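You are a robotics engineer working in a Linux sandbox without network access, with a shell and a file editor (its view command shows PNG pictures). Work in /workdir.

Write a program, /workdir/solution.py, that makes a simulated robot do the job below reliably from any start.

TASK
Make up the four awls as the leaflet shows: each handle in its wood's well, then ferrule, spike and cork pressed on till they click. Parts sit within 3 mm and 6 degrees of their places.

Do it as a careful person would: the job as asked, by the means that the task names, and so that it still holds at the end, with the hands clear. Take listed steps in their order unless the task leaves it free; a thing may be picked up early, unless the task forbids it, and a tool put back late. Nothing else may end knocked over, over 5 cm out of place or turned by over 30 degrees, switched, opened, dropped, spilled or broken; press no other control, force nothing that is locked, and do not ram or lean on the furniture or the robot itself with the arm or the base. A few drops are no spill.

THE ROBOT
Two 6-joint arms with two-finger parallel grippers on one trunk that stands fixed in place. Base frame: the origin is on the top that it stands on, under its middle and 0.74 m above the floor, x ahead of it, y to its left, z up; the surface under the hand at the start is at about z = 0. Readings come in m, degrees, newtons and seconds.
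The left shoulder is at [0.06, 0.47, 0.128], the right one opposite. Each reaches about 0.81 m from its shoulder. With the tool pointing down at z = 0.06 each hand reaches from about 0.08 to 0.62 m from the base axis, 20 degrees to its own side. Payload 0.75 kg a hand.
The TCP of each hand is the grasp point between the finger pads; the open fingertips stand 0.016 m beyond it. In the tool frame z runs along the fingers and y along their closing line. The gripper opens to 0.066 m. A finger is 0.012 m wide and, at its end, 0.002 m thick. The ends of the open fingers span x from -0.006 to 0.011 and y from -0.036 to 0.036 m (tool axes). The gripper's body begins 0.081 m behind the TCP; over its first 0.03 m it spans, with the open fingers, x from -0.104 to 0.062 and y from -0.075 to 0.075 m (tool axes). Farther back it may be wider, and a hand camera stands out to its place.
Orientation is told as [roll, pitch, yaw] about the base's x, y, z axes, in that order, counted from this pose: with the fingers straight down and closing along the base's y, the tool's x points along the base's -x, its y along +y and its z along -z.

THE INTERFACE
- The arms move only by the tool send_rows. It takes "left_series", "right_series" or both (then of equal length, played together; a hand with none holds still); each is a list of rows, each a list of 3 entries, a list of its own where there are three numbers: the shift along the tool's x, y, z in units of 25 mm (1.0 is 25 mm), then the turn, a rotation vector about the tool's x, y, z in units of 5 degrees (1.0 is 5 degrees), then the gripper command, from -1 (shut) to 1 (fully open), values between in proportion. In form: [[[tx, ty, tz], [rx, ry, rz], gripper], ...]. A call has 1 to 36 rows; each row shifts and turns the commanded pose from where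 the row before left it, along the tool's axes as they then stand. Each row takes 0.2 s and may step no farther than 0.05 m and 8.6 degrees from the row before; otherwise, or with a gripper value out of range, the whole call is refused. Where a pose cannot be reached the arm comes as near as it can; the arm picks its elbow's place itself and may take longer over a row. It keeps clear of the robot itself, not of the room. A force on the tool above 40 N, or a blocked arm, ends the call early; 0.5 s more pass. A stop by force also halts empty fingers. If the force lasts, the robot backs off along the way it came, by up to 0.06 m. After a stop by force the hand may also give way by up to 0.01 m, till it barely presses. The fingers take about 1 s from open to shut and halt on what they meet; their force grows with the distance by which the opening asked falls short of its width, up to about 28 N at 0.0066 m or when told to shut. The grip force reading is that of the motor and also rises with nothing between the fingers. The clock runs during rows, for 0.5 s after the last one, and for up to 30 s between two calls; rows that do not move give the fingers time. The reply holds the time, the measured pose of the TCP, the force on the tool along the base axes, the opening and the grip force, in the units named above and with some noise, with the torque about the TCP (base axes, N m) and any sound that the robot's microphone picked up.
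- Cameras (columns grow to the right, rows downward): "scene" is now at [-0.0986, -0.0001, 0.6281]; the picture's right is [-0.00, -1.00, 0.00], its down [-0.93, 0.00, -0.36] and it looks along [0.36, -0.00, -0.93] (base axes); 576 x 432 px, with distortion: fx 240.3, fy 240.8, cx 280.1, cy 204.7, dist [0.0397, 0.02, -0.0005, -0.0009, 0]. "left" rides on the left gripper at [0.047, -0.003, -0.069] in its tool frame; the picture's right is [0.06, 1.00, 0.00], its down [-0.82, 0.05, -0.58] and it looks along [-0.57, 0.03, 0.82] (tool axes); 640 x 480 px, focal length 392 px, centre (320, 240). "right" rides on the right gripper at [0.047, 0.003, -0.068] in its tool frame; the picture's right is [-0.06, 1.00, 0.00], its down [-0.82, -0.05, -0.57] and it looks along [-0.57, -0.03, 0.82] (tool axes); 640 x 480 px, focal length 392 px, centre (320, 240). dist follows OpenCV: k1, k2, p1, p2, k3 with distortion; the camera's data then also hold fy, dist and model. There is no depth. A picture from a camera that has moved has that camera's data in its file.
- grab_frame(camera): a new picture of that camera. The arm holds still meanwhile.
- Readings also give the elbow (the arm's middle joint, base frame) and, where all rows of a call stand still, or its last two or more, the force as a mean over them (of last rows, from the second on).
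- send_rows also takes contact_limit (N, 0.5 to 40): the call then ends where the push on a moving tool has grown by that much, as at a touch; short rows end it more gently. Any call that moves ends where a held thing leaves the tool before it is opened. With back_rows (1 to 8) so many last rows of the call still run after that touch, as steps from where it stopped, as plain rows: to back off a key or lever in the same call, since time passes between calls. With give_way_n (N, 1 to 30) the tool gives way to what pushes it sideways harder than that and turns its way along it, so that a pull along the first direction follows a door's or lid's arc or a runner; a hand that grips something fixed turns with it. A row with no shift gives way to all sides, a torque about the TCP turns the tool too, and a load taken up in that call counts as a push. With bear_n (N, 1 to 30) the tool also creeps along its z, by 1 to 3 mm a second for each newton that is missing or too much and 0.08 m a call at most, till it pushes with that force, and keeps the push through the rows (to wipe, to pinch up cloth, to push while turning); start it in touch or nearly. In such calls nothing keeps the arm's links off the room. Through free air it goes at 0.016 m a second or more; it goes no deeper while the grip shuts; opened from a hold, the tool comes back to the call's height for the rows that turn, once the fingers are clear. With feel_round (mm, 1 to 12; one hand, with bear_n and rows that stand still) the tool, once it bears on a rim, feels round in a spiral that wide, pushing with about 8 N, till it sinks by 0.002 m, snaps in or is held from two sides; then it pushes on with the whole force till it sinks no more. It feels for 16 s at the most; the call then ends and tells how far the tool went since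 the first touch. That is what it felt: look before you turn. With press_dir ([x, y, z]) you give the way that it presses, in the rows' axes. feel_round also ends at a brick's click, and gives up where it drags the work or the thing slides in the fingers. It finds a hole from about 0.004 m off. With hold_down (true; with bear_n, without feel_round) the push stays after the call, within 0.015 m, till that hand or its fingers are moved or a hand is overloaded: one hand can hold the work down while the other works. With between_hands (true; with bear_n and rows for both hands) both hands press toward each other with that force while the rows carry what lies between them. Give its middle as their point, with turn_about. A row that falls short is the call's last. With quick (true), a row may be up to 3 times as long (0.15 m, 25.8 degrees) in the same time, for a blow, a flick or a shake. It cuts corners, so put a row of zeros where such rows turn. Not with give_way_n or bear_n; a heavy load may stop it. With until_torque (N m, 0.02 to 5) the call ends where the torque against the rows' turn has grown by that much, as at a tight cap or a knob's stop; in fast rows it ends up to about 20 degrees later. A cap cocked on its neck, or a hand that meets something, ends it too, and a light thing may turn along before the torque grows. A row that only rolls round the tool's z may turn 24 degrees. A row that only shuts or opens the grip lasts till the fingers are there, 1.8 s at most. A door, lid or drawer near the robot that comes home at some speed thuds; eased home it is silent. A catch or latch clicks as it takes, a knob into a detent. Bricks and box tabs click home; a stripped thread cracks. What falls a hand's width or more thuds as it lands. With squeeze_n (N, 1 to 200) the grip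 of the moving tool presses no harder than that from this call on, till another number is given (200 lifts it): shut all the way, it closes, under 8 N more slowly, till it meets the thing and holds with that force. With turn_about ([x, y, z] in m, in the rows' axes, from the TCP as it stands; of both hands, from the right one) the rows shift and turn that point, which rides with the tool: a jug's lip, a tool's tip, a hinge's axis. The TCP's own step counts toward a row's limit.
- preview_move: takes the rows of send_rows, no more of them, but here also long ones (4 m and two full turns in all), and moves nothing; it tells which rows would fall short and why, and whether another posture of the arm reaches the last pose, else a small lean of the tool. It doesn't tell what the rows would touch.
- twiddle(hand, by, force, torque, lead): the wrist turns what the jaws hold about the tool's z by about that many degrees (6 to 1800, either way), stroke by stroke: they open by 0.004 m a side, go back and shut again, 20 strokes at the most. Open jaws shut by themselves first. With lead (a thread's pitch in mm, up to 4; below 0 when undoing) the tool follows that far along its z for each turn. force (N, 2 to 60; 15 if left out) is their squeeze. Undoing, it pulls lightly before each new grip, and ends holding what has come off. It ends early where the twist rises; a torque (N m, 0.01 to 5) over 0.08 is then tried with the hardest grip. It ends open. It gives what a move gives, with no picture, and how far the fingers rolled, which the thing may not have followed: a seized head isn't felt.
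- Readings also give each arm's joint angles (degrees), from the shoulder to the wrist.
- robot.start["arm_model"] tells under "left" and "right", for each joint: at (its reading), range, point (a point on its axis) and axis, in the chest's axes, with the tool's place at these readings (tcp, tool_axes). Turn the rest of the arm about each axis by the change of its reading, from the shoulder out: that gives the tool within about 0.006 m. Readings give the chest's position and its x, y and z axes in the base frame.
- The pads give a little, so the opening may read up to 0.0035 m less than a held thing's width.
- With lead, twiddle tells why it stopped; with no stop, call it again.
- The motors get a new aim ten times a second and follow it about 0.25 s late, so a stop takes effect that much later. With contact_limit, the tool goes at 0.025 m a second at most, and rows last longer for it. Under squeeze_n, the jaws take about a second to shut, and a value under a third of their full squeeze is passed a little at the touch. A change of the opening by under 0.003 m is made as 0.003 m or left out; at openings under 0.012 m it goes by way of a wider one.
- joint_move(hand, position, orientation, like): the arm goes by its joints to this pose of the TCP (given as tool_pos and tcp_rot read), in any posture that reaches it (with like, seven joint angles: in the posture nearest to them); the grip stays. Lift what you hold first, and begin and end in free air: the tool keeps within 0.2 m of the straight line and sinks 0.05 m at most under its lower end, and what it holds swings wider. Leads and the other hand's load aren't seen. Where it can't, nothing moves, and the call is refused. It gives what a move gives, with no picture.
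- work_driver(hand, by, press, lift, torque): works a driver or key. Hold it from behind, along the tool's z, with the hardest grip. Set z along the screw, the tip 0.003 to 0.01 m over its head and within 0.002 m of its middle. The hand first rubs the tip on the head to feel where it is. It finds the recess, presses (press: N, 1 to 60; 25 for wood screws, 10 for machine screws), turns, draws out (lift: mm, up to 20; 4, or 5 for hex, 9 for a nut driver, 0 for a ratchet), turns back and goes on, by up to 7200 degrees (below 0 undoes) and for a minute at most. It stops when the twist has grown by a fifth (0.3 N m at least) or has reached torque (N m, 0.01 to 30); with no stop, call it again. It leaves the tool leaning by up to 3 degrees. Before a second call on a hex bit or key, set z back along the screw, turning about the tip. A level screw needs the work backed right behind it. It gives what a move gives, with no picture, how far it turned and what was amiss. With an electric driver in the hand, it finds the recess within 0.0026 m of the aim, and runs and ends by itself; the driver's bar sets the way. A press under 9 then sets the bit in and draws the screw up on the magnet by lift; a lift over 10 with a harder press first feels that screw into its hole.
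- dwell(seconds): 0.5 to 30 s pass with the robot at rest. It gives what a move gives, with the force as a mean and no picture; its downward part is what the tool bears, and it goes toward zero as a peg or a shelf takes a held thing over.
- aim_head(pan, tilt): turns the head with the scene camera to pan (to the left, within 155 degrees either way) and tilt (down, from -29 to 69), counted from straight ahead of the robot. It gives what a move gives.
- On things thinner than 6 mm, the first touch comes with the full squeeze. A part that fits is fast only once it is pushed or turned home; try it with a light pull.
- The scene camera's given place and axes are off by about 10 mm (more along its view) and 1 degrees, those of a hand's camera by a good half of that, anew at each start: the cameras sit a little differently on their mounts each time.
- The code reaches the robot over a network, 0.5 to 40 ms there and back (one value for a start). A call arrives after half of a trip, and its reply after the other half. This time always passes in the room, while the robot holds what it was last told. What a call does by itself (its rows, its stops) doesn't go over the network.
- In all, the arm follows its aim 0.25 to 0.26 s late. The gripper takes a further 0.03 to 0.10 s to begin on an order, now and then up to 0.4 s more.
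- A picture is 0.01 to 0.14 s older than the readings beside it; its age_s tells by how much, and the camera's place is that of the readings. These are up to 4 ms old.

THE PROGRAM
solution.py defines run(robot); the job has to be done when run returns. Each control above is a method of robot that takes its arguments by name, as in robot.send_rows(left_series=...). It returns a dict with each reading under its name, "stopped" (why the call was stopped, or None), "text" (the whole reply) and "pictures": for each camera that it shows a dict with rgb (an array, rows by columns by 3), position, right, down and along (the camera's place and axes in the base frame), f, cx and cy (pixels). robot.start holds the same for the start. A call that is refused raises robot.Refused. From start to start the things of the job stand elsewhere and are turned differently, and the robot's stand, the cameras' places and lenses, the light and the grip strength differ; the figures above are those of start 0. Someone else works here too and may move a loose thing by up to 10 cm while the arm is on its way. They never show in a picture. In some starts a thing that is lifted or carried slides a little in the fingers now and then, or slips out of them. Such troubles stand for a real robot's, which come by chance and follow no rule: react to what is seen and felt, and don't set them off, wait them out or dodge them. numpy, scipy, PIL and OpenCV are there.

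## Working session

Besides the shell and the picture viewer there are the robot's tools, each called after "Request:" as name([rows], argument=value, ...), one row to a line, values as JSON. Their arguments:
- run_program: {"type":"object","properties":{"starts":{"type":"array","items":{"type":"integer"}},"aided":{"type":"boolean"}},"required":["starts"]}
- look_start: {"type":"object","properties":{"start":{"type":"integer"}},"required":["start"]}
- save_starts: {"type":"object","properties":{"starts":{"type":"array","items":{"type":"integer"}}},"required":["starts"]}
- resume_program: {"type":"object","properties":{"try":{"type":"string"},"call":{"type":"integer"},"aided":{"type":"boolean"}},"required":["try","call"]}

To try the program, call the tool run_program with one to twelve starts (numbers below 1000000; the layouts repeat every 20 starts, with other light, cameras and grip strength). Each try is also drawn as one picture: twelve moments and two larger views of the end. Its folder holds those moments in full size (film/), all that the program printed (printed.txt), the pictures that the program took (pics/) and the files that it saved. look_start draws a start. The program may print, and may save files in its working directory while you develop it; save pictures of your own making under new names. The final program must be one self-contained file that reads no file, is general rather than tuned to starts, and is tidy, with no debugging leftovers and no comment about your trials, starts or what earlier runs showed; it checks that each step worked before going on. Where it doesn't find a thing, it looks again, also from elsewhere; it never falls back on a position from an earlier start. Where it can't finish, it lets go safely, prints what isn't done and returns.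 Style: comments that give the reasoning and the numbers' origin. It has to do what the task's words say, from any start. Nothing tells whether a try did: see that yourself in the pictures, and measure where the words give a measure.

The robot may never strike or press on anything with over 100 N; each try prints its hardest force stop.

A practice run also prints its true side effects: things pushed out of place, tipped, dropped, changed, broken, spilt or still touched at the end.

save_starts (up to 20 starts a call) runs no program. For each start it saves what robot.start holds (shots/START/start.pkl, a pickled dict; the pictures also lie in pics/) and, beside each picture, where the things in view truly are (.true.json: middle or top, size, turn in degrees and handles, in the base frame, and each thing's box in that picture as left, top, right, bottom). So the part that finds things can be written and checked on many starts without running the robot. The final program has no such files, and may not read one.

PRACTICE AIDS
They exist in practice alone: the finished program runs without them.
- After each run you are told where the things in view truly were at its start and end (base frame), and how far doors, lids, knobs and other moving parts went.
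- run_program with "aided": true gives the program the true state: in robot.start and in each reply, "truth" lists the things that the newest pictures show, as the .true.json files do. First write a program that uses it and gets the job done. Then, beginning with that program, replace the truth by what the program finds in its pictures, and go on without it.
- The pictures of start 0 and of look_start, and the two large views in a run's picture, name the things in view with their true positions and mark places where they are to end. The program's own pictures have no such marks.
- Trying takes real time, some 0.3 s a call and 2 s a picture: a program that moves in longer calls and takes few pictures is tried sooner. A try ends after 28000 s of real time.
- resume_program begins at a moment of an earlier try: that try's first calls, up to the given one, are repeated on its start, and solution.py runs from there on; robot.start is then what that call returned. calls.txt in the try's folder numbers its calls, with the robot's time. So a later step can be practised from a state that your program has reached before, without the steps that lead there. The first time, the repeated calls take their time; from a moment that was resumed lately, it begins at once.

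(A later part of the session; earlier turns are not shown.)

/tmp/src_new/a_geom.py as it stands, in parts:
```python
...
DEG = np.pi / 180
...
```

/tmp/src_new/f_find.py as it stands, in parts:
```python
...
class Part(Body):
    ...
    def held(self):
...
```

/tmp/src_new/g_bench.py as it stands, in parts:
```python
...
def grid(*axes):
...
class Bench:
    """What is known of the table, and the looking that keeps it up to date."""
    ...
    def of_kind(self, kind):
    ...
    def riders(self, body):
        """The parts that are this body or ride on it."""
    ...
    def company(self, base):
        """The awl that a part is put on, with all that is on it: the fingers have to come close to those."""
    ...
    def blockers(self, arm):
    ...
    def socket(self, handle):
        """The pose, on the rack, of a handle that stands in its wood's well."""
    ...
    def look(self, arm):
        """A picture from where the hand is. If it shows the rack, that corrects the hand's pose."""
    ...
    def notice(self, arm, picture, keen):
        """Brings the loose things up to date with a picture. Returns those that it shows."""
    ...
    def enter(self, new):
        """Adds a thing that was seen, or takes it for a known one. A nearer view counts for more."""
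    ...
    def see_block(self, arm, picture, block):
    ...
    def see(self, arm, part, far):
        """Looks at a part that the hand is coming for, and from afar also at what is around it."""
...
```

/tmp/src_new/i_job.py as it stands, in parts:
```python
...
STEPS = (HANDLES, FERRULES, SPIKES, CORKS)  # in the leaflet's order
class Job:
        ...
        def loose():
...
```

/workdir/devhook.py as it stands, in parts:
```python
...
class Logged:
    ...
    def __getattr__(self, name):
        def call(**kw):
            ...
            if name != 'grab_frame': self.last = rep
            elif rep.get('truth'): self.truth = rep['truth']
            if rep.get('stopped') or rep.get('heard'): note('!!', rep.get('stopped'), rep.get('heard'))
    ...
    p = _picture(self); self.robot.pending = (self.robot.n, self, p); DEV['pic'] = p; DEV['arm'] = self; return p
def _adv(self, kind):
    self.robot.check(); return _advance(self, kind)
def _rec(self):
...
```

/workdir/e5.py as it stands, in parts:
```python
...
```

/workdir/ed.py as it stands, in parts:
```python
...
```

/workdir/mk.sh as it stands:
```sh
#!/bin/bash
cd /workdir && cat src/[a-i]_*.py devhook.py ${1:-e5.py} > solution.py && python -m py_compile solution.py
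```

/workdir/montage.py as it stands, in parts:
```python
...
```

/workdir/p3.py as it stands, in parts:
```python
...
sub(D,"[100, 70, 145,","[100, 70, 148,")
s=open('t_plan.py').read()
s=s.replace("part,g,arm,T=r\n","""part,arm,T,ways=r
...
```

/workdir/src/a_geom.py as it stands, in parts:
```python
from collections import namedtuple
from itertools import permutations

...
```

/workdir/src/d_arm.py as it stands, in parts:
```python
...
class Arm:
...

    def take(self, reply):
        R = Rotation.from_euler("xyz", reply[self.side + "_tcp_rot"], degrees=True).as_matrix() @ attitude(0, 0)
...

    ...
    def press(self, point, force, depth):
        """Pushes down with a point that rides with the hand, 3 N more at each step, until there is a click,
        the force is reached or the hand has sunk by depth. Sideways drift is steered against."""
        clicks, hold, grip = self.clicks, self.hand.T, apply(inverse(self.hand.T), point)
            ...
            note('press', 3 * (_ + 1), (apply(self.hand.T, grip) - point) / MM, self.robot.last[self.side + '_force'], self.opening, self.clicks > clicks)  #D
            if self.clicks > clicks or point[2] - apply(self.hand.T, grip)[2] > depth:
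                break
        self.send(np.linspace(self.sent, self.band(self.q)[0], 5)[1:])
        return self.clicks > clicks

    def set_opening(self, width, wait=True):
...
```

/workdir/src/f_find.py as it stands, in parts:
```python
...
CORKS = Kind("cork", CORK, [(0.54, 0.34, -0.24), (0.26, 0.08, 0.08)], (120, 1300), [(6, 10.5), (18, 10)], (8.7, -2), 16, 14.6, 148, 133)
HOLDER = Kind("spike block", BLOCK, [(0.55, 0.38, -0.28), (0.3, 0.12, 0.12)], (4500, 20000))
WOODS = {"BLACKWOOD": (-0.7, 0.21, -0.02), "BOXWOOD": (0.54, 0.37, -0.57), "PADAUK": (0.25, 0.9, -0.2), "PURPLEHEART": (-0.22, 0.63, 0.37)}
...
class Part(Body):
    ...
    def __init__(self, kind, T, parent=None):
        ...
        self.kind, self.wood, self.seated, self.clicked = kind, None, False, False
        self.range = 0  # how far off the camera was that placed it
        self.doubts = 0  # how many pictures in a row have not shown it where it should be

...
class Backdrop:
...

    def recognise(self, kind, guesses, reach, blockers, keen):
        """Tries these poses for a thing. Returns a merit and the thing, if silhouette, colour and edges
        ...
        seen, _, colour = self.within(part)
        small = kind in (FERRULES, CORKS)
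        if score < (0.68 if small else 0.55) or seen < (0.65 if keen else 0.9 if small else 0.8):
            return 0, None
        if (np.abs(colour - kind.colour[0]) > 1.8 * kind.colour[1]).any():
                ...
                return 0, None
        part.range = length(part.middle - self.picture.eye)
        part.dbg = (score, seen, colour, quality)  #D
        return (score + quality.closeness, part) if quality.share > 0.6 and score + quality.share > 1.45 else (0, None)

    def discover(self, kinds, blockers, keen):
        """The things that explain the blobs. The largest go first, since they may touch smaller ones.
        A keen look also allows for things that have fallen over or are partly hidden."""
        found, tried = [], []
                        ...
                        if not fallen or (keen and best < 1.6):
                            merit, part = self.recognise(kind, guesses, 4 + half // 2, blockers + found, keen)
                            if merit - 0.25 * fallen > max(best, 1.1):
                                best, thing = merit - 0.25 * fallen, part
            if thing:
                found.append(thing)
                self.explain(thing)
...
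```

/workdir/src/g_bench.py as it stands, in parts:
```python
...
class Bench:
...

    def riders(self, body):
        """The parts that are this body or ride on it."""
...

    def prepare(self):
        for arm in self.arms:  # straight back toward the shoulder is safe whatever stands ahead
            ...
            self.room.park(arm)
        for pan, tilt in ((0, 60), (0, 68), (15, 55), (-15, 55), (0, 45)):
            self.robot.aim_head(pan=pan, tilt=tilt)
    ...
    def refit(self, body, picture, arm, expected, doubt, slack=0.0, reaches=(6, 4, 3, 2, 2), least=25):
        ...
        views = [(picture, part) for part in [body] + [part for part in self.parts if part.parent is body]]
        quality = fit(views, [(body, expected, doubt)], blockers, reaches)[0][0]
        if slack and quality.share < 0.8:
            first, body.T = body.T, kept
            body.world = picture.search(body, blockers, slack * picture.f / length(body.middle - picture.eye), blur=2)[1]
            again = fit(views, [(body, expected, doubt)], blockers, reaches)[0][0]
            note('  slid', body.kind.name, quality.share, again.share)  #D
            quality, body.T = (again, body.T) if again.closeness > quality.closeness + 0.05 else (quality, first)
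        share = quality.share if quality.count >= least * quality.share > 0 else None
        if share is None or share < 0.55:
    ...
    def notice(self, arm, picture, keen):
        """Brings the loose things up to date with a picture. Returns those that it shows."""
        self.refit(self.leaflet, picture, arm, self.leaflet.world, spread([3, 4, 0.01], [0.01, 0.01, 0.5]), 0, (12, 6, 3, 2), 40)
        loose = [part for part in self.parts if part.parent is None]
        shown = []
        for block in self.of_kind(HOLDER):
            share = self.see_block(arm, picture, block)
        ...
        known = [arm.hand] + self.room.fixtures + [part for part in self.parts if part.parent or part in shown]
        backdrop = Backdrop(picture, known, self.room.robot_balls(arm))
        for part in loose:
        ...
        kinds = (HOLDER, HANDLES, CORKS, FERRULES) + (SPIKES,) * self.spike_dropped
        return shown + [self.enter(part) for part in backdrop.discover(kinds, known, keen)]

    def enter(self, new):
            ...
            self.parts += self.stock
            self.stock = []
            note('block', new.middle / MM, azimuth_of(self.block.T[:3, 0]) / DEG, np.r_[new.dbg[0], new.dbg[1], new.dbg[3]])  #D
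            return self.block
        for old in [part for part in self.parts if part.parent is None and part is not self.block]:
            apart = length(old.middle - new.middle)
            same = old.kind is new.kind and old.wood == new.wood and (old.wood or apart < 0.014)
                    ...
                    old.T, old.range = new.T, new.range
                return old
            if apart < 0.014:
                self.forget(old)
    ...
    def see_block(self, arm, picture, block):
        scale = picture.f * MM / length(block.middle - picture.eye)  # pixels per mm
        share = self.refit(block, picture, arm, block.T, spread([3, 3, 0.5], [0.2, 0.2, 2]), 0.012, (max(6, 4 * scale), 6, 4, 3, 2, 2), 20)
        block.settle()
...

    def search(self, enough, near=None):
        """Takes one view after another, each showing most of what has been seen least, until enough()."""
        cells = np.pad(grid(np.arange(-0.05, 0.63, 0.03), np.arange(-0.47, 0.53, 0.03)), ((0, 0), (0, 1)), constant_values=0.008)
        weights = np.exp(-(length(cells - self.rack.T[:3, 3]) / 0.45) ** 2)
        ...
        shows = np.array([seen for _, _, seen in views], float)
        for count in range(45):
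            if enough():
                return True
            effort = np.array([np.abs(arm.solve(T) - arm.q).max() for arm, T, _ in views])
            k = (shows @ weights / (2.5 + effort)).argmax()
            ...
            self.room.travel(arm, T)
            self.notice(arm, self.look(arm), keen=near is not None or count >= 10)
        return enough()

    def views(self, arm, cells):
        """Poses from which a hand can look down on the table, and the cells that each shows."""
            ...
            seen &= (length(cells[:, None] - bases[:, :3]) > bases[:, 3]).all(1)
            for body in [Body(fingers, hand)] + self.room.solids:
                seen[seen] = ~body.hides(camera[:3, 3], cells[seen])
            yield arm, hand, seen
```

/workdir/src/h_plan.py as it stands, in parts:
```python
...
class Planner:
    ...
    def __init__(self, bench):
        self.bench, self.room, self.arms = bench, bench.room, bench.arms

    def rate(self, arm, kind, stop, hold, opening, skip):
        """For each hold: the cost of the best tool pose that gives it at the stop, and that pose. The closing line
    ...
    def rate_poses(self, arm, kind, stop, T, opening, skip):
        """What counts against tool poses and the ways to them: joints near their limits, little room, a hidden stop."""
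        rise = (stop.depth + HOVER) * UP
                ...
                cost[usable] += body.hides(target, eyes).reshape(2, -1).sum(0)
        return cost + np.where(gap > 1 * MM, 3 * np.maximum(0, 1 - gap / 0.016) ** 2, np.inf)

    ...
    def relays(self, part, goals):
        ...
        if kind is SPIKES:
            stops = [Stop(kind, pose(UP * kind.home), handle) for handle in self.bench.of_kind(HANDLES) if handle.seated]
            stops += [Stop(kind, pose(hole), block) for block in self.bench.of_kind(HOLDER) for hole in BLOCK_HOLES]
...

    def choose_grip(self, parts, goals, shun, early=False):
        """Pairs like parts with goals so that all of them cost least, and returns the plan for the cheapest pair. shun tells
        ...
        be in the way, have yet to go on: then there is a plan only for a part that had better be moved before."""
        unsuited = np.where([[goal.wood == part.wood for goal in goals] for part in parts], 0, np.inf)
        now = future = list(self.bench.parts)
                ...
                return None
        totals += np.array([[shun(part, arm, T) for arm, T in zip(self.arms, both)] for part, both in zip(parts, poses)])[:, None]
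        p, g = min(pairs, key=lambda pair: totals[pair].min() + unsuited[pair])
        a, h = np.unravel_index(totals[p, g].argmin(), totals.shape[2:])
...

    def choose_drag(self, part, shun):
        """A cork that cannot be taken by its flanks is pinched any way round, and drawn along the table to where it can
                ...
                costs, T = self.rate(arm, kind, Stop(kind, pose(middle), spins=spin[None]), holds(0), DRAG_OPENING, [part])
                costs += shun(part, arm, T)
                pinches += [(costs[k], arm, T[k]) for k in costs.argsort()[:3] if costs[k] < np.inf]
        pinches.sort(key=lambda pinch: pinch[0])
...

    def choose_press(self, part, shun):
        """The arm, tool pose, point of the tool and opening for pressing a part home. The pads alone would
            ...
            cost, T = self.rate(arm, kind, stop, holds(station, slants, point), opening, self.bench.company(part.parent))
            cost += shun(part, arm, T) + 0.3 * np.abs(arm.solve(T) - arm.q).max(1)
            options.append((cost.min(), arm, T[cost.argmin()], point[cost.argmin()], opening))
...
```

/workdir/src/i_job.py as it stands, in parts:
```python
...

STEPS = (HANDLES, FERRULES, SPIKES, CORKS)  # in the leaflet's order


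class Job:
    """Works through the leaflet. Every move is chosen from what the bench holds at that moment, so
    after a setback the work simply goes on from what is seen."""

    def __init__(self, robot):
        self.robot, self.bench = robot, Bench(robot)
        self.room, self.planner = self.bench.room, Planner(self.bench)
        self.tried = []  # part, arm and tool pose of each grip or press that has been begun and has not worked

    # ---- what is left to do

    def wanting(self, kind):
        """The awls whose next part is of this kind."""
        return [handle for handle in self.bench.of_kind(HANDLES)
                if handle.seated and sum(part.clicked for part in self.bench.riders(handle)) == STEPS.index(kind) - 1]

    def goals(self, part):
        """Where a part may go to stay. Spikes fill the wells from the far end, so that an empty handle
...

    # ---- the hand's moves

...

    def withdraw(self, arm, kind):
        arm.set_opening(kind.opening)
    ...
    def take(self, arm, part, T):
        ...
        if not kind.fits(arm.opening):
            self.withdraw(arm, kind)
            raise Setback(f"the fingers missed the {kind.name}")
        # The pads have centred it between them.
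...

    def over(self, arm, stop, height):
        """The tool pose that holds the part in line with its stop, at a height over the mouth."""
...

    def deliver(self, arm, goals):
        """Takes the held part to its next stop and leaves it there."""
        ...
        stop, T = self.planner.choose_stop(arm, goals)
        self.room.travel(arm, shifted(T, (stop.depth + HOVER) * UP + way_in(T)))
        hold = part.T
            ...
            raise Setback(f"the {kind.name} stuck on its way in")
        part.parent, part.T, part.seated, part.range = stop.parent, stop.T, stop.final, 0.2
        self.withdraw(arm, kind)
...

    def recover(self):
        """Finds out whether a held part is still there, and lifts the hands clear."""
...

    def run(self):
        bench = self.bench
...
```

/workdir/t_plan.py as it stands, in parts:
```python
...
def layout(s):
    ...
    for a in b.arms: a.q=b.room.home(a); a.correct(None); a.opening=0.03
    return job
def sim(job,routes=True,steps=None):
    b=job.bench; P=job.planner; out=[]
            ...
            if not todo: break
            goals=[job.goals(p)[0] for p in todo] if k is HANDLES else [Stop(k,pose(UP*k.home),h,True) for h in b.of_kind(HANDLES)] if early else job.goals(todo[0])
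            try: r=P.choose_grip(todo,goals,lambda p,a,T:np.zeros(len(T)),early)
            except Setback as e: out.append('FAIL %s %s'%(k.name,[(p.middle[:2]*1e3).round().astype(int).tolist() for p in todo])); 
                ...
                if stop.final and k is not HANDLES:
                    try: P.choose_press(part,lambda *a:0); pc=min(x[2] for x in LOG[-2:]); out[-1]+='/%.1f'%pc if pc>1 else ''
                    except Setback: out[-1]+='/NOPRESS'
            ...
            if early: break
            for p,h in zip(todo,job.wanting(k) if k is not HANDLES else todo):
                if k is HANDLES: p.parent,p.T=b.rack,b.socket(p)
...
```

```bash
cd /workdir; cat >> dev.py <<'EOF'
def shot(job,log,n):
    """puts the job's arm in the state of picture n of a log, and returns arm and picture"""
    name,kw,rep=log[n]; arm=job.bench.arms[kw['camera']=='right']
    for a in job.bench.arms: a.take(log[max(k for k in log if k<n and 'left_opening' in log[k][2])][2]); a.correct(None)
    class R:
        pending=None; 
        def grab_frame(self,camera):
            r=dict(rep); r['pictures']={k:dict(s,rgb=cv2.imdecode(np.frombuffer(s['rgb'],'u1'),1) if isinstance(s['rgb'],bytes) else s['rgb']) for k,s in rep['pictures'].items()}; return r
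    R.n=n; old=arm.robot; arm.robot=R(); pic=arm.picture(); arm.robot=old
    job.bench.calibration.update(arm,pic,job.bench.blockers(arm)); return arm,pic
def getlog(d): return pickle.load(open(rundir(d)+'/log.pkl','rb'))
def frames(log,first=0): return [n for n in log if n>=first and log[n][0]=='grab_frame' and log[n][1]['camera']!='scene']
EOF
cat > t_c16.py <<'EOF'
from dev import *
d='028_start16'; job=load(d); log=getlog(d); b=job.bench; ims=[]
c=Part(CORKS,CORKS.on_side(np.array([0.3055,0.030,0.008]),-93*DEG))
for n in frames(log,42):
    arm,pic=shot(job,log,n); px,dep=pic.project(c.middle)
    if not pic.inside(px,20) or dep<0: continue
    known=[arm.hand]+b.room.fixtures+b.parts
    bd=Backdrop(pic,known,b.room.robot_balls(arm)); seen,st,col=bd.within(c)
    if seen<0.3: continue
    blobs=[x for x in bd.blobs() if length(x[0]-px)<20]
    sc,T=max((bd.match(CORK,T,8) for T in CORKS.rests(pic,px)[0]),key=lambda r:r[0]); p=Part(CORKS,T); s2=bd.within(p); q=p.fit_on_table(pic,known)
    print(n,(pic.eye-c.middle)*1e3,'seen %.2f stands %.2f'%(seen,st),[round(x[2]) for x in blobs],'score %.2f seen %.2f'%(sc,s2[0]),s2[2],np.array(q),p.middle[:2]*1e3)
    im=overlay(pic,[p],known,(px,40),4,1.3); ims.append(im)
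cv2.imwrite('v/m.png',montage(ims[:10],5))
EOF
python t_c16.py
```

```text
43 [-109.33  -62.31  276.39] seen 0.35 stands 0.97 [160] score 0.38 seen 0.57 [ 0.20  0.27 -0.17] [ 0.94 50.00  0.88] [304.59  30.03]
60 [  6.72 346.12 288.82] seen 0.80 stands 0.91 [339] score 0.89 seen 0.77 [ 0.17  0.40 -0.23] [ 0.95 74.00  0.83] [303.46  29.25]
```

View /workdir/v/m.png

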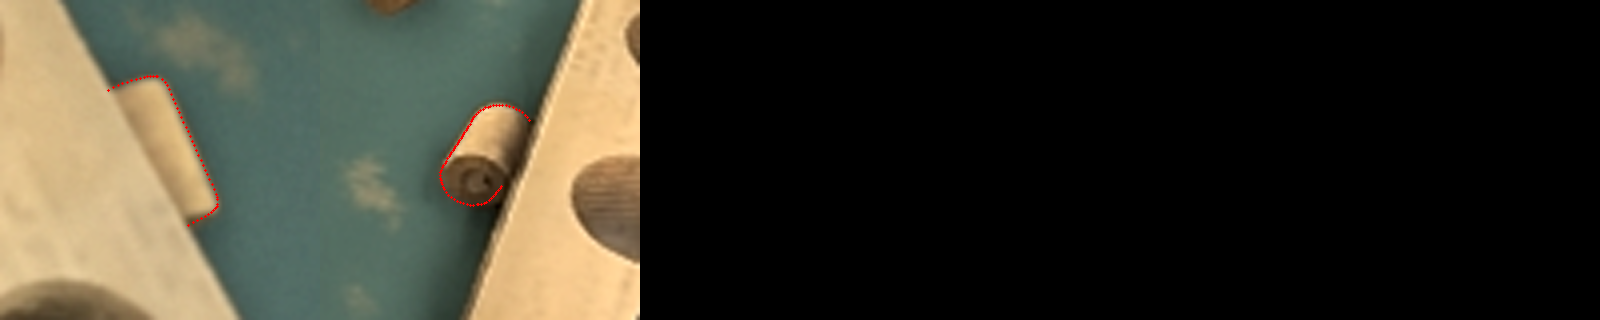

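```bash
cd /workdir; cat > p7.py <<'EOF'
from ed import *
# partial and fallen sightings count for less
sub(F,"        part.range = length(part.middle - self.picture.eye)\n","        part.range = length(part.middle - self.picture.eye) + 1 - seen\n")
sub(F,"        self.range = 0  # how far off the camera was that placed it\n","        self.range = 0  # how far off the camera was that placed it; a poor view counts as farther\n")
sub(F,"                                best, thing = merit - 0.25 * fallen, part\n","                                best, thing = merit - 0.25 * fallen, part\n                                part.range += 0.3 * fallen\n")
sub(F,"seen < (0.65 if keen else 0.9 if small else 0.8):","seen < (0.65 if keen or kind is CORKS else 0.8 if kind is HANDLES else 0.9):")
between(G,"        quality = fit(views","        share = quality.share",'''        quality = fit(views, [(body, expected, doubt)], blockers, reaches)[0][0]
        if slack and quality.share < 0.9 and quality.count >= least * quality.share > 0:
            first, body.T = body.T, kept
            body.world = picture.search(body, blockers, slack * picture.f / length(body.middle - picture.eye), blur=2)[1]
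            again = fit(views, [(body, expected, doubt)], blockers, reaches)[0][0]
            note('  slid', body.kind.name, quality.share, again.share)  #D
            quality, body.T = (again, body.T) if again.closeness > quality.closeness + 0.05 else (quality, first)
''')
between(G,"        shown = []\n","        backdrop = Backdrop",'''        # A block that is out of place is left to be found anew.
        shown = [block for block in self.of_kind(HOLDER) if (self.see_block(arm, picture, block) or 1) > 0.7]
        known = [arm.hand] + self.room.fixtures + [part for part in self.parts if part.parent or part in shown]
''')
sub(G,"        return shown + [self.enter(part) for part in backdrop.discover(kinds, known, keen)]","        for part in backdrop.discover(kinds, known, keen):\n            self.enter(part)")
sub(G,"with a picture. Returns those that it shows.","with a picture.")
sub(G,"            return self.block\n","            return\n")
sub(G,"                return old\n","                return\n")
sub(G,"np.r_[new.dbg[0], new.dbg[1], new.dbg[3]])  #D\n        return new\n","np.r_[new.dbg[0], new.dbg[1], new.dbg[3]])  #D\n")
sub(G,"[0.2, 0.2, 2]), 0.012,","[0.2, 0.2, 2]), 0.02,")
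sub(G,"grid(np.arange(-0.05, 0.63, 0.03), np.arange(-0.47, 0.53, 0.03))","grid(np.arange(-0.06, 0.63, 0.015), np.arange(-0.48, 0.54, 0.015))")
between(G,"            for body in [Body(fingers, hand)]","            yield arm",'''            # Against a wall of its own colour a cork does not show: the table has to be what lies behind it.
            behind = camera[:3, 3] + (cells + 0.015 * UP - camera[:3, 3]) * camera[2, 3] / (camera[2, 3] - 0.023)
            for body, places in product([Body(fingers, hand)] + self.room.solids, (cells, behind)):
                seen[seen] = ~body.hides(camera[:3, 3], places[seen])
''')
sub(A,"import permutations","import permutations, product")
EOF
python p7.py; cat > t_surv.py <<'EOF'
from dev import *
import dev
LOG=[]
def note(*a): LOG.append((N,)+a)
dev.note=note
T=pickle.load(open('allT.pkl','rb')); mode=int(sys.argv[1])
for s in map(int,sys.argv[2:]):
    d='%s_start%d'%('027' if s<10 else '028',s); log=getlog(d); ck=pickle.load(open(rundir(d)+'/checks.pkl','rb')); n0=min(ck); job=load(d,n0); b=job.bench; LOG.clear(); t0=time.time()
    for i,N in enumerate(frames(log,n0+1)[:24]):
        arm,pic=shot(job,log,N); b.notice(arm,pic,keen=i>=mode)
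    out=[]
    for t in T[s]:
        k=[k for k in STEPS if k.name in t['name']]
        if not k: continue
        e=min([length((p.middle-t['centre'])[:2]) for p in b.of_kind(k[0])],default=1)
        if e>0.011: out.append((t['name'],t['centre'][:2],round(e*1e3)))
    print(s,[len(b.of_kind(k)) for k in STEPS],'views',i+1,'last new',max(l[0] for l in LOG if l[1] in('new','block')),out,[(l[0],l[2],l[3][:2].round().tolist()) for l in LOG if l[1]=='forget'],'t%.0f'%(time.time()-t0),flush=True)
EOF
export OMP_NUM_THREADS=1 OPENBLAS_NUM_THREADS=1; (python t_surv.py 10 0 1 2 3 4 5 6 7 8 9 > v/a.txt 2>&1 & python t_surv.py 10 10 11 12 13 14 15 16 17 18 19 > v/b.txt 2>&1; wait); cat v/a.txt v/b.txt | tail -30 | cut -c1-300
```

```text
0 [4, 4, 4, 4] views 7 last new 59 [] [] t3
1 [4, 4, 4, 4] views 24 last new 86 [] [] t11
2 [4, 4, 4, 4] views 7 last new 60 [] [] t3
3 [4, 4, 4, 4] views 11 last new 70 [] [] t4
4 [4, 4, 4, 4] views 9 last new 65 [] [] t3
5 [4, 4, 4, 4] views 9 last new 64 [] [] t3
6 [4, 4, 0, 4] views 12 last new 71 [('steel spike', [0.211, -0.251], 1000), ('steel spike', [0.197, -0.288], 1000), ('steel spike', [0.183, -0.326], 1000), ('steel spike', [0.169, -0.363], 1000)] [] t4
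7 [4, 3, 4, 4] views 24 last new 53 [('brass ferrule', [0.049, 0.064], 129)] [] t11
8 [4, 4, 4, 4] views 9 last new 63 [] [] t3
9 [4, 4, 4, 4] views 11 last new 63 [] [] t5
10 [4, 4, 4, 4] views 24 last new 51 [] [] t11
11 [4, 4, 4, 4] views 11 last new 71 [] [] t5
12 [4, 4, 4, 4] views 5 last new 56 [] [] t2
13 [4, 4, 4, 4] views 7 last new 61 [] [] t3
14 [4, 4, 4, 5] views 13 last new 75 [('steel spike', [0.328, -0.255], 17), ('steel spike', [0.308, -0.289], 18), ('steel spike', [0.288, -0.324], 18), ('steel spike', [0.268, -0.358], 18)] [] t4
15 [4, 4, 4, 4] views 3 last new 49 [] [] t2
16 [4, 4, 4, 4] views 24 last new 68 [('steel spike', [0.344, -0.177], 15), ('steel spike', [0.328, -0.214], 15), ('steel spike', [0.313, -0.251], 14), ('steel spike', [0.297, -0.288], 14)] [] t10
17 [4, 4, 4, 4] views 5 last new 55 [] [] t2
18 [4, 4, 4, 4] views 12 last new 70 [] [] t6
19 [4, 4, 4, 4] views 16 last new 82 [] [] t6
```

```bash
cd /workdir; cat > t_blk.py <<'EOF'
from dev import *
s=int(sys.argv[1]); d='%s_start%d'%('027' if s<10 else '028',s); log=getlog(d); ck=pickle.load(open(rundir(d)+'/checks.pkl','rb')); n0=min(ck); job=load(d,n0); b=job.bench; ims=[]
for i,N in enumerate(frames(log,n0+1)[:24]):
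    arm,pic=shot(job,log,N); job.robot.n=N; b.notice(arm,pic,keen=i>=10)
    if b.block in b.parts:
        px,dep=pic.project(b.block.middle)
        if pic.inside(px,0) and dep>0:
            print(N,b.block.T[:2,3]*1e3); im=overlay(pic,b.riders(b.block)+b.of_kind(CORKS),b.blockers(arm),(px,130),2,1.2); cv2.putText(im,str(N),(5,20),0,0.6,(0,0,255),2); ims.append(im)
cv2.imwrite('v/m%d.png'%s,montage(ims[:3],3))
EOF
python t_blk.py 14 | grep -v "new \(handle\|ferr\)" | cut -c1-150; python t_blk.py 16 | grep -v "new \(handle\|ferr\)" | cut -c1-150; python -c "
import cv2,numpy as np
a,b=cv2.imread('v/m14.png'),cv2.imread('v/m16.png'); w=max(a.shape[1],b.shape[1]); cv2.imwrite('v/m.png',np.vstack([np.pad(x,((0,0),(0,w-x.shape[1]),(0,0))) for x in (a,b)]))"
```

```text
[43] new cork None [ 136.83 -123.96    8.28] False [  0.91   1.00   0.86 139.00   0.77]
[49] new cork None [ 468.73 -135.53    8.28] False [ 0.91  1.00  0.84 88.00  0.64]
[49] new cork None [ 492.23 -196.51    8.28] False [  0.95   0.99   0.89 145.00   0.78]
[65] new cork None [ 310.96 -239.58    8.28] False [ 0.74  0.75  0.80 36.00  0.59]
[67] new cork None [ 551.83 -390.98    8.28] False [  0.94   1.00   1.00 105.00   0.98]
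[75] block [ 288.33 -321.38   13.75] -30.97 [ 0.76  0.74  0.82 83.00  0.81]
75 [ 288.33 -321.38]
[43] new cork None [343.96 -34.65   8.28] False [ 0.85  1.00  0.89 94.00  0.68]
[43] new cork None [204.62  82.57   8.28] False [ 0.93  0.95  0.78 77.00  0.70]
[45] new cork None [  -4.98 -209.08    8.28] False [  0.87   1.00   0.96 102.00   0.90]
[51] block [ 319.76 -231.80   13.75] -22.88 [  0.69   1.00   0.99 137.00   0.86]
51 [ 319.76 -231.80]
[60] new cork None [305.20  33.65   8.28] False [ 0.94  0.87  0.86 77.00  0.73]
60 [ 317.09 -227.06]
[63]   slid spike block 0.88 0.96
71 [ 319.58 -232.04]
73 [ 316.12 -230.73]
76 [ 316.12 -230.73]
[79]   slid spike block 0.05 1.00
79 [ 320.33 -240.39]
[91]   slid spike block 0.43 1.00
91 [ 318.11 -232.10]
93 [ 317.13 -230.69]
98 [ 317.13 -230.69]
[103]   slid spike block 0.88 0.89
103 [ 328.17 -244.86]
```

View /workdir/v/m.png

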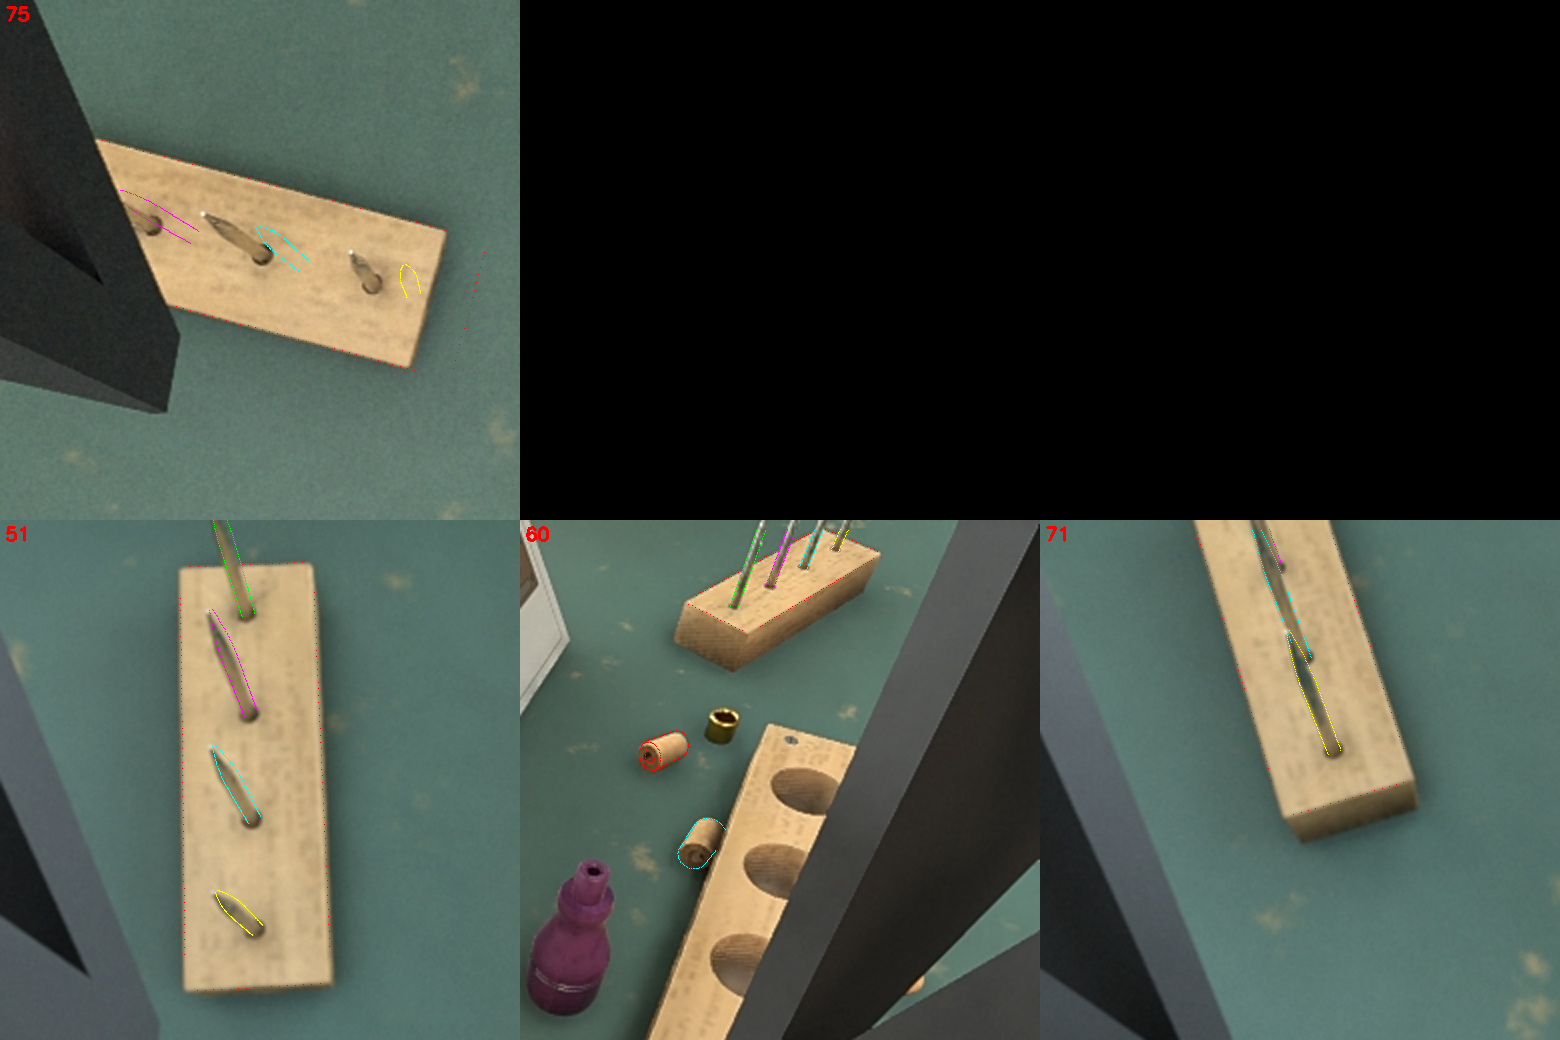

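```bash
cd /workdir; cat > p8.py <<'EOF'
from ed import *
between(F,"        small = kind in (FERRULES","            return 0, None","        if seen < 0.65 or score < (0.68 if kind in (FERRULES, CORKS) else 0.55) + (1 - seen) / 2:\n")
sub(F,"def recognise(self, kind, guesses, reach, blockers, keen):","def recognise(self, kind, guesses, reach, blockers):")
sub(F,"blockers + found, keen)","blockers + found)")
sub(F,"things that have fallen over or are partly hidden.","things that have fallen over.")
sub(G,"quality.share < 0.9 and quality.count >= least * quality.share > 0:","quality.share < 0.9 and len(picture.outline(body, blockers)[0]) > 3 * least:")
sub(G,"            self.enter(part)\n","            self.enter(part)\n            if part.kind is HOLDER:\n                self.see_block(arm, picture, self.block)\n")
sub(G,"            self.stock = []\n","""            self.stock = []
            for part in self.loose():  # a corner of it can pass for a cork
                if BLOCK.solids[0].distance(apply(inverse(new.T), part.middle)) < 4 * MM:
                    self.parts.remove(part)
""")
sub(G,"        for old in [part for part in self.parts if part.parent is None and part is not self.block]:","        for old in self.loose():")
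sub(G,"    def riders(self, body):","""    def loose(self):
        \"\"\"The parts that stand or lie on the table.\"\"\"
        return [part for part in self.parts if part.parent is None and part is not self.block]

    def riders(self, body):""")
EOF
python p8.py; export OMP_NUM_THREADS=1 OPENBLAS_NUM_THREADS=1; (python t_surv.py 10 0 1 2 3 4 5 6 7 8 9 > v/a.txt 2>&1 & python t_surv.py 10 10 11 12 13 14 15 16 17 18 19 > v/b.txt 2>&1; wait); cat v/a.txt v/b.txt | tail -30 | cut -c1-300
```

```text
0 [4, 4, 4, 4] views 7 last new 59 [('steel spike', [0.394, -0.154], 15), ('steel spike', [0.392, -0.194], 15), ('steel spike', [0.39, -0.234], 15), ('steel spike', [0.389, -0.274], 25)] [] t4
1 [4, 4, 4, 4] views 24 last new 69 [] [] t11
2 [4, 4, 4, 4] views 7 last new 60 [] [] t3
3 [4, 4, 4, 4] views 11 last new 60 [] [] t4
4 [4, 4, 4, 4] views 9 last new 65 [] [] t3
5 [4, 4, 4, 4] views 9 last new 59 [] [] t4
6 [4, 4, 4, 4] views 12 last new 71 [] [] t5
7 [4, 4, 4, 4] views 24 last new 53 [] [] t11
8 [4, 4, 4, 4] views 9 last new 63 [] [] t4
9 [4, 4, 4, 4] views 11 last new 63 [] [] t5
10 [4, 4, 4, 4] views 24 last new 51 [] [] t11
11 [4, 4, 4, 4] views 11 last new 71 [] [] t5
12 [4, 4, 4, 4] views 5 last new 56 [] [] t2
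13 [4, 4, 4, 4] views 7 last new 61 [] [] t3
14 [4, 4, 4, 4] views 13 last new 67 [] [] t5
15 [4, 4, 4, 4] views 3 last new 49 [] [] t2
16 [4, 4, 4, 4] views 24 last new 68 [] [] t11
17 [4, 4, 4, 4] views 5 last new 55 [] [] t2
18 [4, 4, 4, 4] views 12 last new 59 [] [] t6
19 [4, 4, 4, 4] views 16 last new 68 [] [] t6
```

```bash
cd /workdir; python t_blk.py 0 | grep -v "new \(handle\|ferr\)" | cut -c1-150; cp v/m0.png v/m.png
```

```text
[43] block [ 391.67 -177.66   13.75] -3.05 [ 0.77  0.79  0.78 82.00  0.73]
[43]   slid spike block 0.75 0.74
[43] new cork None [ 249.39 -160.51    8.28] False [  0.85   1.00   1.00 106.00   0.87]
[43] new cork None [188.03  15.38   8.28] False [ 0.95  1.00  0.86 92.00  0.65]
43 [ 391.54 -178.44]
[49]   slid spike block 0.77 0.41
[49] new cork None [ 383.53 -343.57    8.28] False [  0.96   1.00   0.85 137.00   0.76]
49 [ 392.12 -173.89]
52 [ 392.48 -174.53]
[57]   slid spike block 0.63 0.72
57 [ 392.15 -188.63]
[59] new cork None [ 86.57 -88.55   8.28] False [ 0.92  1.00  0.91 96.00  0.77]
```

View /workdir/v/m.png

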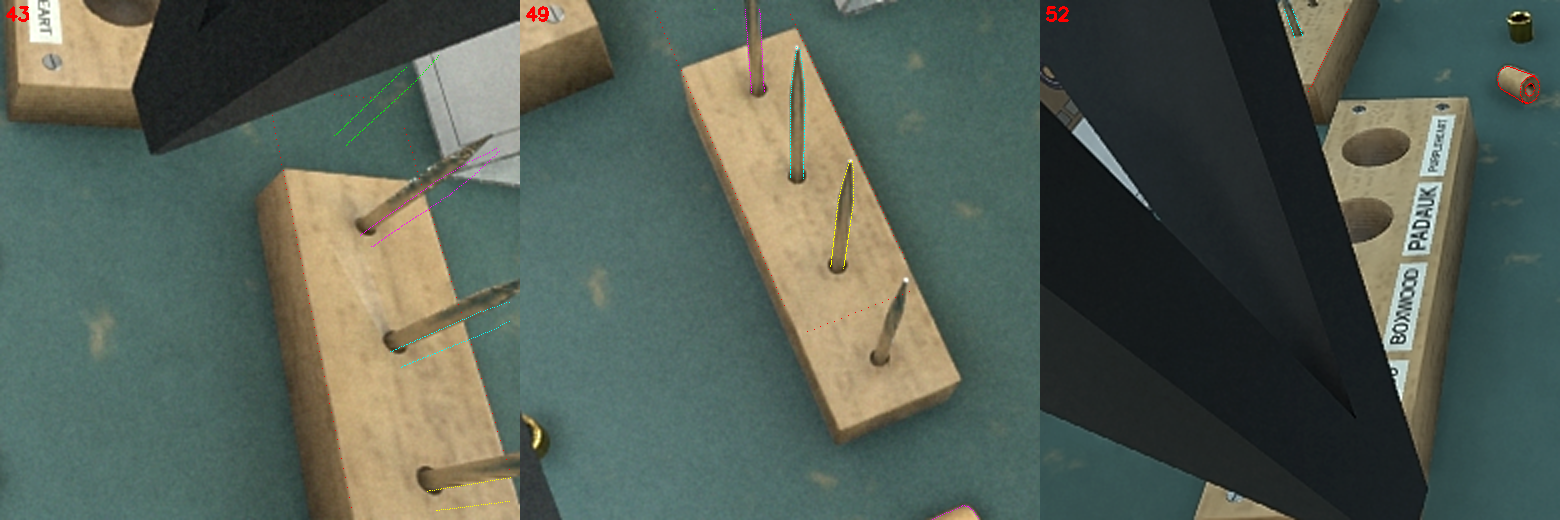

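```bash
cd /workdir; cat > p9.py <<'EOF'
from ed import *
sub(F,"        return (score + quality.closeness, part) if quality.share > 0.6 and score + quality.share > 1.45 else (0, None)",
"""        least = 0.9 if kind is HOLDER else 0.6  # slid along its length, the block still has 0.8 of its edges right
        return (score + quality.closeness, part) if quality.share > least and score + quality.share > 1.45 else (0, None)""")
sub(G,"or 1) > 0.7]","or 1) > 0.82]")
sub(G,"[0.2, 0.2, 2]), 0.02,","[0.2, 0.2, 2]), 0.04,")
EOF
python p9.py; export OMP_NUM_THREADS=1 OPENBLAS_NUM_THREADS=1; (python t_surv.py 10 0 1 2 3 4 5 6 7 8 9 > v/a.txt 2>&1 & python t_surv.py 0 10 11 12 13 14 15 16 17 18 19 > v/b.txt 2>&1; wait); cat v/a.txt v/b.txt | tail -30 | cut -c1-300
```

```text
0 [4, 4, 4, 4] views 7 last new 59 [] [] t3
1 [4, 4, 4, 4] views 24 last new 69 [] [] t10
2 [4, 4, 4, 4] views 7 last new 60 [] [] t3
3 [4, 4, 4, 4] views 11 last new 60 [] [] t5
4 [4, 4, 4, 4] views 9 last new 65 [] [] t4
5 [4, 4, 4, 4] views 9 last new 59 [] [] t3
6 [4, 4, 4, 4] views 12 last new 71 [] [] t5
7 [4, 4, 4, 4] views 24 last new 53 [] [] t10
8 [4, 4, 4, 4] views 9 last new 63 [] [] t3
9 [4, 4, 4, 4] views 11 last new 63 [] [] t4
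10 [4, 4, 4, 4] views 24 last new 51 [] [] t12
11 [4, 4, 4, 4] views 11 last new 71 [] [] t7
12 [4, 4, 4, 4] views 5 last new 56 [] [] t3
13 [4, 4, 4, 4] views 7 last new 61 [] [] t4
14 [4, 4, 0, 4] views 13 last new 67 [('steel spike', [0.328, -0.255], 1000), ('steel spike', [0.308, -0.289], 1000), ('steel spike', [0.288, -0.324], 1000), ('steel spike', [0.268, -0.358], 1000)] [] t6
15 [4, 4, 4, 4] views 3 last new 49 [] [] t3
16 [4, 4, 4, 4] views 24 last new 68 [] [] t11
17 [4, 4, 4, 4] views 5 last new 55 [] [] t3
18 [4, 4, 4, 4] views 12 last new 59 [] [(59, 'ferrule', [534.0, -355.0])] t7
19 [4, 4, 4, 4] views 16 last new 68 [] [] t7
```

```bash
cd /workdir; cat > p10.py <<'EOF'
from ed import *
sub(H,"        self.bench, self.room, self.arms = bench, bench.room, bench.arms\n","        self.bench, self.room, self.arms = bench, bench.room, bench.arms\n        self.failed = []  # arm and tool pose of each attempt that has not worked\n")
sub(H,"little room, a hidden stop.","little room, a hidden stop,\n        and likeness to an attempt that has failed.")
sub(H,"        return cost + np.where(gap > 1 * MM","""        for used, before in self.failed:
            alike = (used is arm) * np.exp(-2 * ((T - before)[:, :3, :3] ** 2).sum((1, 2)))
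            cost += (length((T - before)[:, :3, 3]) < 0.025) * (0.4 + 1.5 * alike)
        return cost + np.where(gap > 1 * MM""")
between(H,"    def choose_grip","        unsuited",'''    def choose_grip(self, parts, goals, early):
        """Pairs like parts with goals so that all of them cost least, and returns the plan for the cheapest pair; it has no
        arm if none is within reach. Early means that the spikes, which will be in the way, have yet to go on: then there
        is a plan only for a part that had better be moved before."""
''')
between(H,"        totals += np.array([[shun","        p, g = min","")
sub(H,"choose_drag(self, part, shun)","choose_drag(self, part)")
sub(H,"                costs += shun(part, arm, T)\n","")
sub(H,"choose_press(self, part, shun)","choose_press(self, part)")
sub(H,"cost += shun(part, arm, T) + 0.3","cost += 0.3")
sub(H,"for handle in self.bench.of_kind(HANDLES) if handle.seated]","for handle in self.bench.wanting(kind)]")
sub(G,"    def riders(self, body):",'''    def wanting(self, kind):
        """The awls whose next part is of this kind."""
        return [handle for handle in self.of_kind(HANDLES)
                if handle.seated and sum(part.clicked for part in self.riders(handle)) == STEPS.index(kind) - 1]

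    def riders(self, body):''')
sub(F,"HOLDER = Kind(","STEPS = (HANDLES, FERRULES, SPIKES, CORKS)  # in the leaflet's order\nHOLDER = Kind(")
sub(F,"        self.doubts = 0  #","        self.presses = 0  # how often it has been pressed with the full force\n        self.doubts = 0  #")
between(G,"    def prepare(self):","        for pan, tilt",'''    def draw_back(self):
        """Straight back toward the shoulders is safe whatever stands ahead."""
        for arm in self.arms:
            arm.slide(arm.chain.shoulder + 0.24 * heading(arm.q[0]) + 0.15 * UP - arm.hand.T[:3, 3], free=False, step=0.03)
            arm.get_in_step()

    def prepare(self):
        """Finds the rack and the leaflet, calibrates the arms and reads the labels."""
        for arm in self.arms:
            self.room.park(arm)
''')
sub(G,"def search(self, enough, near=None):","def search(self, enough, near=None, most=45):")
sub(G,"for count in range(45):","for count in range(most):")
sub(G,'''        cells = np.pad(grid(np.arange(-0.06''','''        if enough():
            return True
        cells = np.pad(grid(np.arange(-0.06''')
sub(G,'''            if enough():
                return True
            effort''','''            effort''')
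sub(G,'''count >= 10)
        return enough()''','''count >= 10)
            if enough():
                return True
        return False''')
between(I,"STEPS = (HANDLES","    # ---- the hand's moves",'''class Job:
    """Works through the leaflet. Every move is chosen from what the bench holds at that moment, so
    after a setback the work simply goes on from what is seen."""

    def __init__(self, robot):
        self.robot, self.bench = robot, Bench(robot)
        self.room, self.planner = self.bench.room, Planner(self.bench)
        self.ways, self.deliveries = [], 0  # for the held part: where it may go, and how often that has been tried

    @contextmanager
    def attempt(self, arm, T):
        """A pose stays on the planner's list of failures unless the work at it goes through."""
        self.planner.failed.append((arm, T))
        yield
        self.planner.failed.pop()

''')
sub(A,"from itertools","from contextlib import contextmanager\nfrom itertools")
between(I,"    def withdraw","    def take",'''    def withdraw(self, arm, opening):
        arm.set_opening(opening)
        arm.held = None
        arm.slide(0.06 * way_back(arm.hand.T))

''')
sub(I,"            self.withdraw(arm, kind)\n            raise Setback(f\"the fingers missed","            self.withdraw(arm, kind.opening)\n            raise Setback(f\"the fingers missed")
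sub(I,"    def over(self",'''    def drag(self, part):
        """Draws a part along the table, where it cannot fall however it sits in the fingers."""
        arm, T, shift = self.planner.choose_drag(part)
        with self.attempt(arm, T):
            self.approach(arm, part, T, DRAG_OPENING)
            arm.set_opening(0)
            note('pinch', arm.opening / MM)  #D
            arm.slide(shift + 2 * MM * UP, free=False, step=0.005)
            part.T, part.range = shifted(part.T, shift), 1
            self.withdraw(arm, DRAG_OPENING)
        self.bench.notice(arm, self.bench.look(arm), keen=True)

    def over(self''')
between(I,"    def deliver","        self.room.travel(arm, shifted(T, (stop",'''    def deliver(self, arm, stop, T):
        """Takes the held part to a stop and leaves it there."""
        part, kind, clicks = arm.held, arm.held.kind, arm.clicks
''')
between(I,"        part.parent, part.T, part.seated, part.range","    def recover",'''        part.parent, part.T, part.range = stop.parent, stop.T, 0.2
        part.clicked = arm.clicks > clicks and bool(self.bench.company(stop.parent))
        part.seated = stop.final or part.clicked
        self.withdraw(arm, kind.opening)

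    def press(self, part):
        """Presses a part that sits on its awl till it clicks."""
        kind = part.kind
        arm, T, point, opening = self.planner.choose_press(part)
        clicks, gap = arm.clicks, 0 if kind is SPIKES else 3 * MM
        with self.attempt(arm, T):
            self.approach(arm, part, T, opening, gap)
            if kind is SPIKES:
                arm.set_opening(0)
                note('grip', kind.name, arm.opening / MM)  #D
            else:
                arm.lift(apply(arm.hand.T, point), -gap - 1 * MM)
            sunk = arm.press(apply(arm.hand.T, point), 45, 9 * MM) if arm.clicks == clicks else 0
            # What bears the full force three times without giving was home already.
            part.presses += sunk < 5 * MM
            part.clicked = arm.clicks > clicks or part.presses == 3
            if kind is not SPIKES:
                arm.slide(6 * MM * UP, free=False)
            self.withdraw(arm, kind.opening)
            if not part.clicked:
                raise Setback(f"the {kind.name} did not click")

    # ---- the order of things

    def goals(self, kind, parts, early):
        """Where parts may go to stay. Spikes fill the wells from the far end, so that an empty handle
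        nearer to the block can pass them from one arm to the other."""
        if kind is HANDLES:
            return [Stop(kind, self.bench.socket(part), self.bench.rack, True, part.wood) for part in parts]
        handles = self.bench.wanting(SPIKES if early else kind)
        if kind is SPIKES:
            handles = [max(handles, key=lambda handle: length(handle.middle - parts[0].middle))]
        return [Stop(kind, pose(UP * kind.home), handle, True) for handle in handles]

    def put_down(self):
        """Takes a held part to its next stop, or after three failures to any relay, to be gripped anew. Tells whether there was one."""
        for arm in self.bench.arms:
            if arm.held:
                self.deliveries += 1
                stop, T = self.planner.choose_stop(arm, self.ways if self.deliveries <= 3 else [])
                with self.attempt(arm, T):
                    self.deliver(arm, stop, T)
                return True
        return False

    def advance(self, kind, early=False):
        """Does the next thing toward fitting all parts of a kind, or if early toward having them where they
        can be reached later. Tells whether there was any."""
        bench = self.bench
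        if self.put_down():
            return True
        seated = [part for part in bench.of_kind(kind) if part.seated]
        for part in seated:
            if not part.clicked and kind is not HANDLES:
                self.press(part)
                return True

        def spare():
            return [part for part in bench.of_kind(kind) if not part.seated and not any(part.wood == other.wood for other in seated if other.wood)]

        wanted = 4 - len(seated) if kind is HANDLES else len(bench.wanting(SPIKES if early else kind))
        # A part that has just gone missing is sought at once, lest the hand land on it.
        near = bench.last_place.pop(kind, None)
        bench.search(lambda: len(spare()) >= wanted, near, 12 if near is not None else 0)
        if not wanted or not bench.search(spare, near):
            return False
        plan = self.planner.choose_grip(spare(), self.goals(kind, spare(), early), early)
        if plan and plan.arm:
            self.ways, self.deliveries = plan.ways, 0
            with self.attempt(plan.arm, plan.T):
                self.take(plan.arm, plan.part, plan.T)
        elif plan and not plan.part.parent:
            self.drag(plan.part)
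        elif plan:
            raise Setback(f"the {kind.name} was out of reach")
        return bool(plan)

    def inspect(self):
        """Looks once more at each cork that is on, and so at its awl."""
        for cork in [part for part in self.bench.of_kind(CORKS) if part.clicked]:
            arm, T, _, opening = self.planner.choose_press(cork)
            with self.attempt(arm, T):
                self.room.travel(arm, shifted(T, 0.09 * way_back(T)))
                self.bench.see(arm, cork, far=True)

''')
between(I,"    def run(self):",None,'''    def survey(self, most):
        self.bench.search(lambda: all(len(self.bench.of_kind(kind)) >= 4 for kind in STEPS), most=most)

    def work(self):
        self.persist(lambda: self.survey(25), 3)
        for kind in STEPS:
            if kind is SPIKES:
                self.persist(lambda: self.survey(25), 3)
                self.persist(lambda: self.advance(CORKS, early=True), 6)
            self.persist(lambda: self.advance(kind), 12)
        self.persist(self.inspect, 4)

    def run(self):
        if self.persist(self.bench.draw_back, 3) and self.persist(self.bench.prepare, 3):
            self.work()
        self.ways = []
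        self.persist(self.put_down, 4)
        for arm in self.bench.arms:
            self.persist(lambda: self.room.park(arm), 3)
        done = {(part.parent.wood if part.clicked else part.wood, part.kind)
                for part in self.bench.parts if part.clicked or (part.seated and part.kind is HANDLES)}
        undone = [f"the {kind.name} of the {wood.lower()} awl" for kind in STEPS for wood in WOODS if (wood, kind) not in done]
        print("Not done: " + ", ".join(undone) if undone else "All four awls are made up.")
''')
sub(D,"        the force is reached or the hand has sunk by depth. Sideways drift is steered against.","        the force is reached or the hand has sunk by depth. Sideways drift is steered against. Returns how far it sank.")
sub(D,'''            if self.clicks > clicks or point[2] - apply(self.hand.T, grip)[2] > depth:
                break
''','''            sunk = point[2] - apply(self.hand.T, grip)[2]
            if self.clicks > clicks or sunk > depth:
                break
''')
sub(D,"        return self.clicks > clicks\n","        return sunk\n")
sub('devhook.py',"def _adv(self, kind):\n    self.robot.check(); return _advance(self, kind)","def _adv(self, kind, early=False):\n    self.robot.check(); return _advance(self, kind, early)")
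sub('devhook.py',"elif rep.get('truth'): self.truth = rep['truth']","""elif rep.get('truth'): self.truth = rep['truth']""")
s=open('t_plan.py').read()
s=s.replace("goals=[job.goals(p)[0] for p in todo] if k is HANDLES else [Stop(k,pose(UP*k.home),h,True) for h in b.of_kind(HANDLES)] if early else job.goals(todo[0])","goals=job.goals(k,todo,early)").replace("lambda p,a,T:np.zeros(len(T)),early","early").replace(",lambda p,a,T:np.zeros(len(T))","").replace(",lambda *a:0","").replace("job.wanting","b.wanting").replace("    return job\n","    job.planner.failed=[]\n    return job\n")
open('t_plan.py','w').write(s)
EOF
python p10.py; python t_plan.py 1 19; ./mk.sh e5.py
```

```text
1 [367  93] | l0.0 l0.0 l0.0 l0.1 | l0.0 l0.0 l0.1 l0.1 | | r5.4 r2.5 r1.2 r0.3 | r2.9 r3.4 r3.7 r3.7 t6
19 [262  89] | l0.0 l0.0 l0.4 l0.5 | r0.0 r0.1 l0.5 l2.6 | l9.3> | l0.5 l0.9 r0.3 r0.0 | l2.9 r3.3 r3.9 r4.4 t10
```

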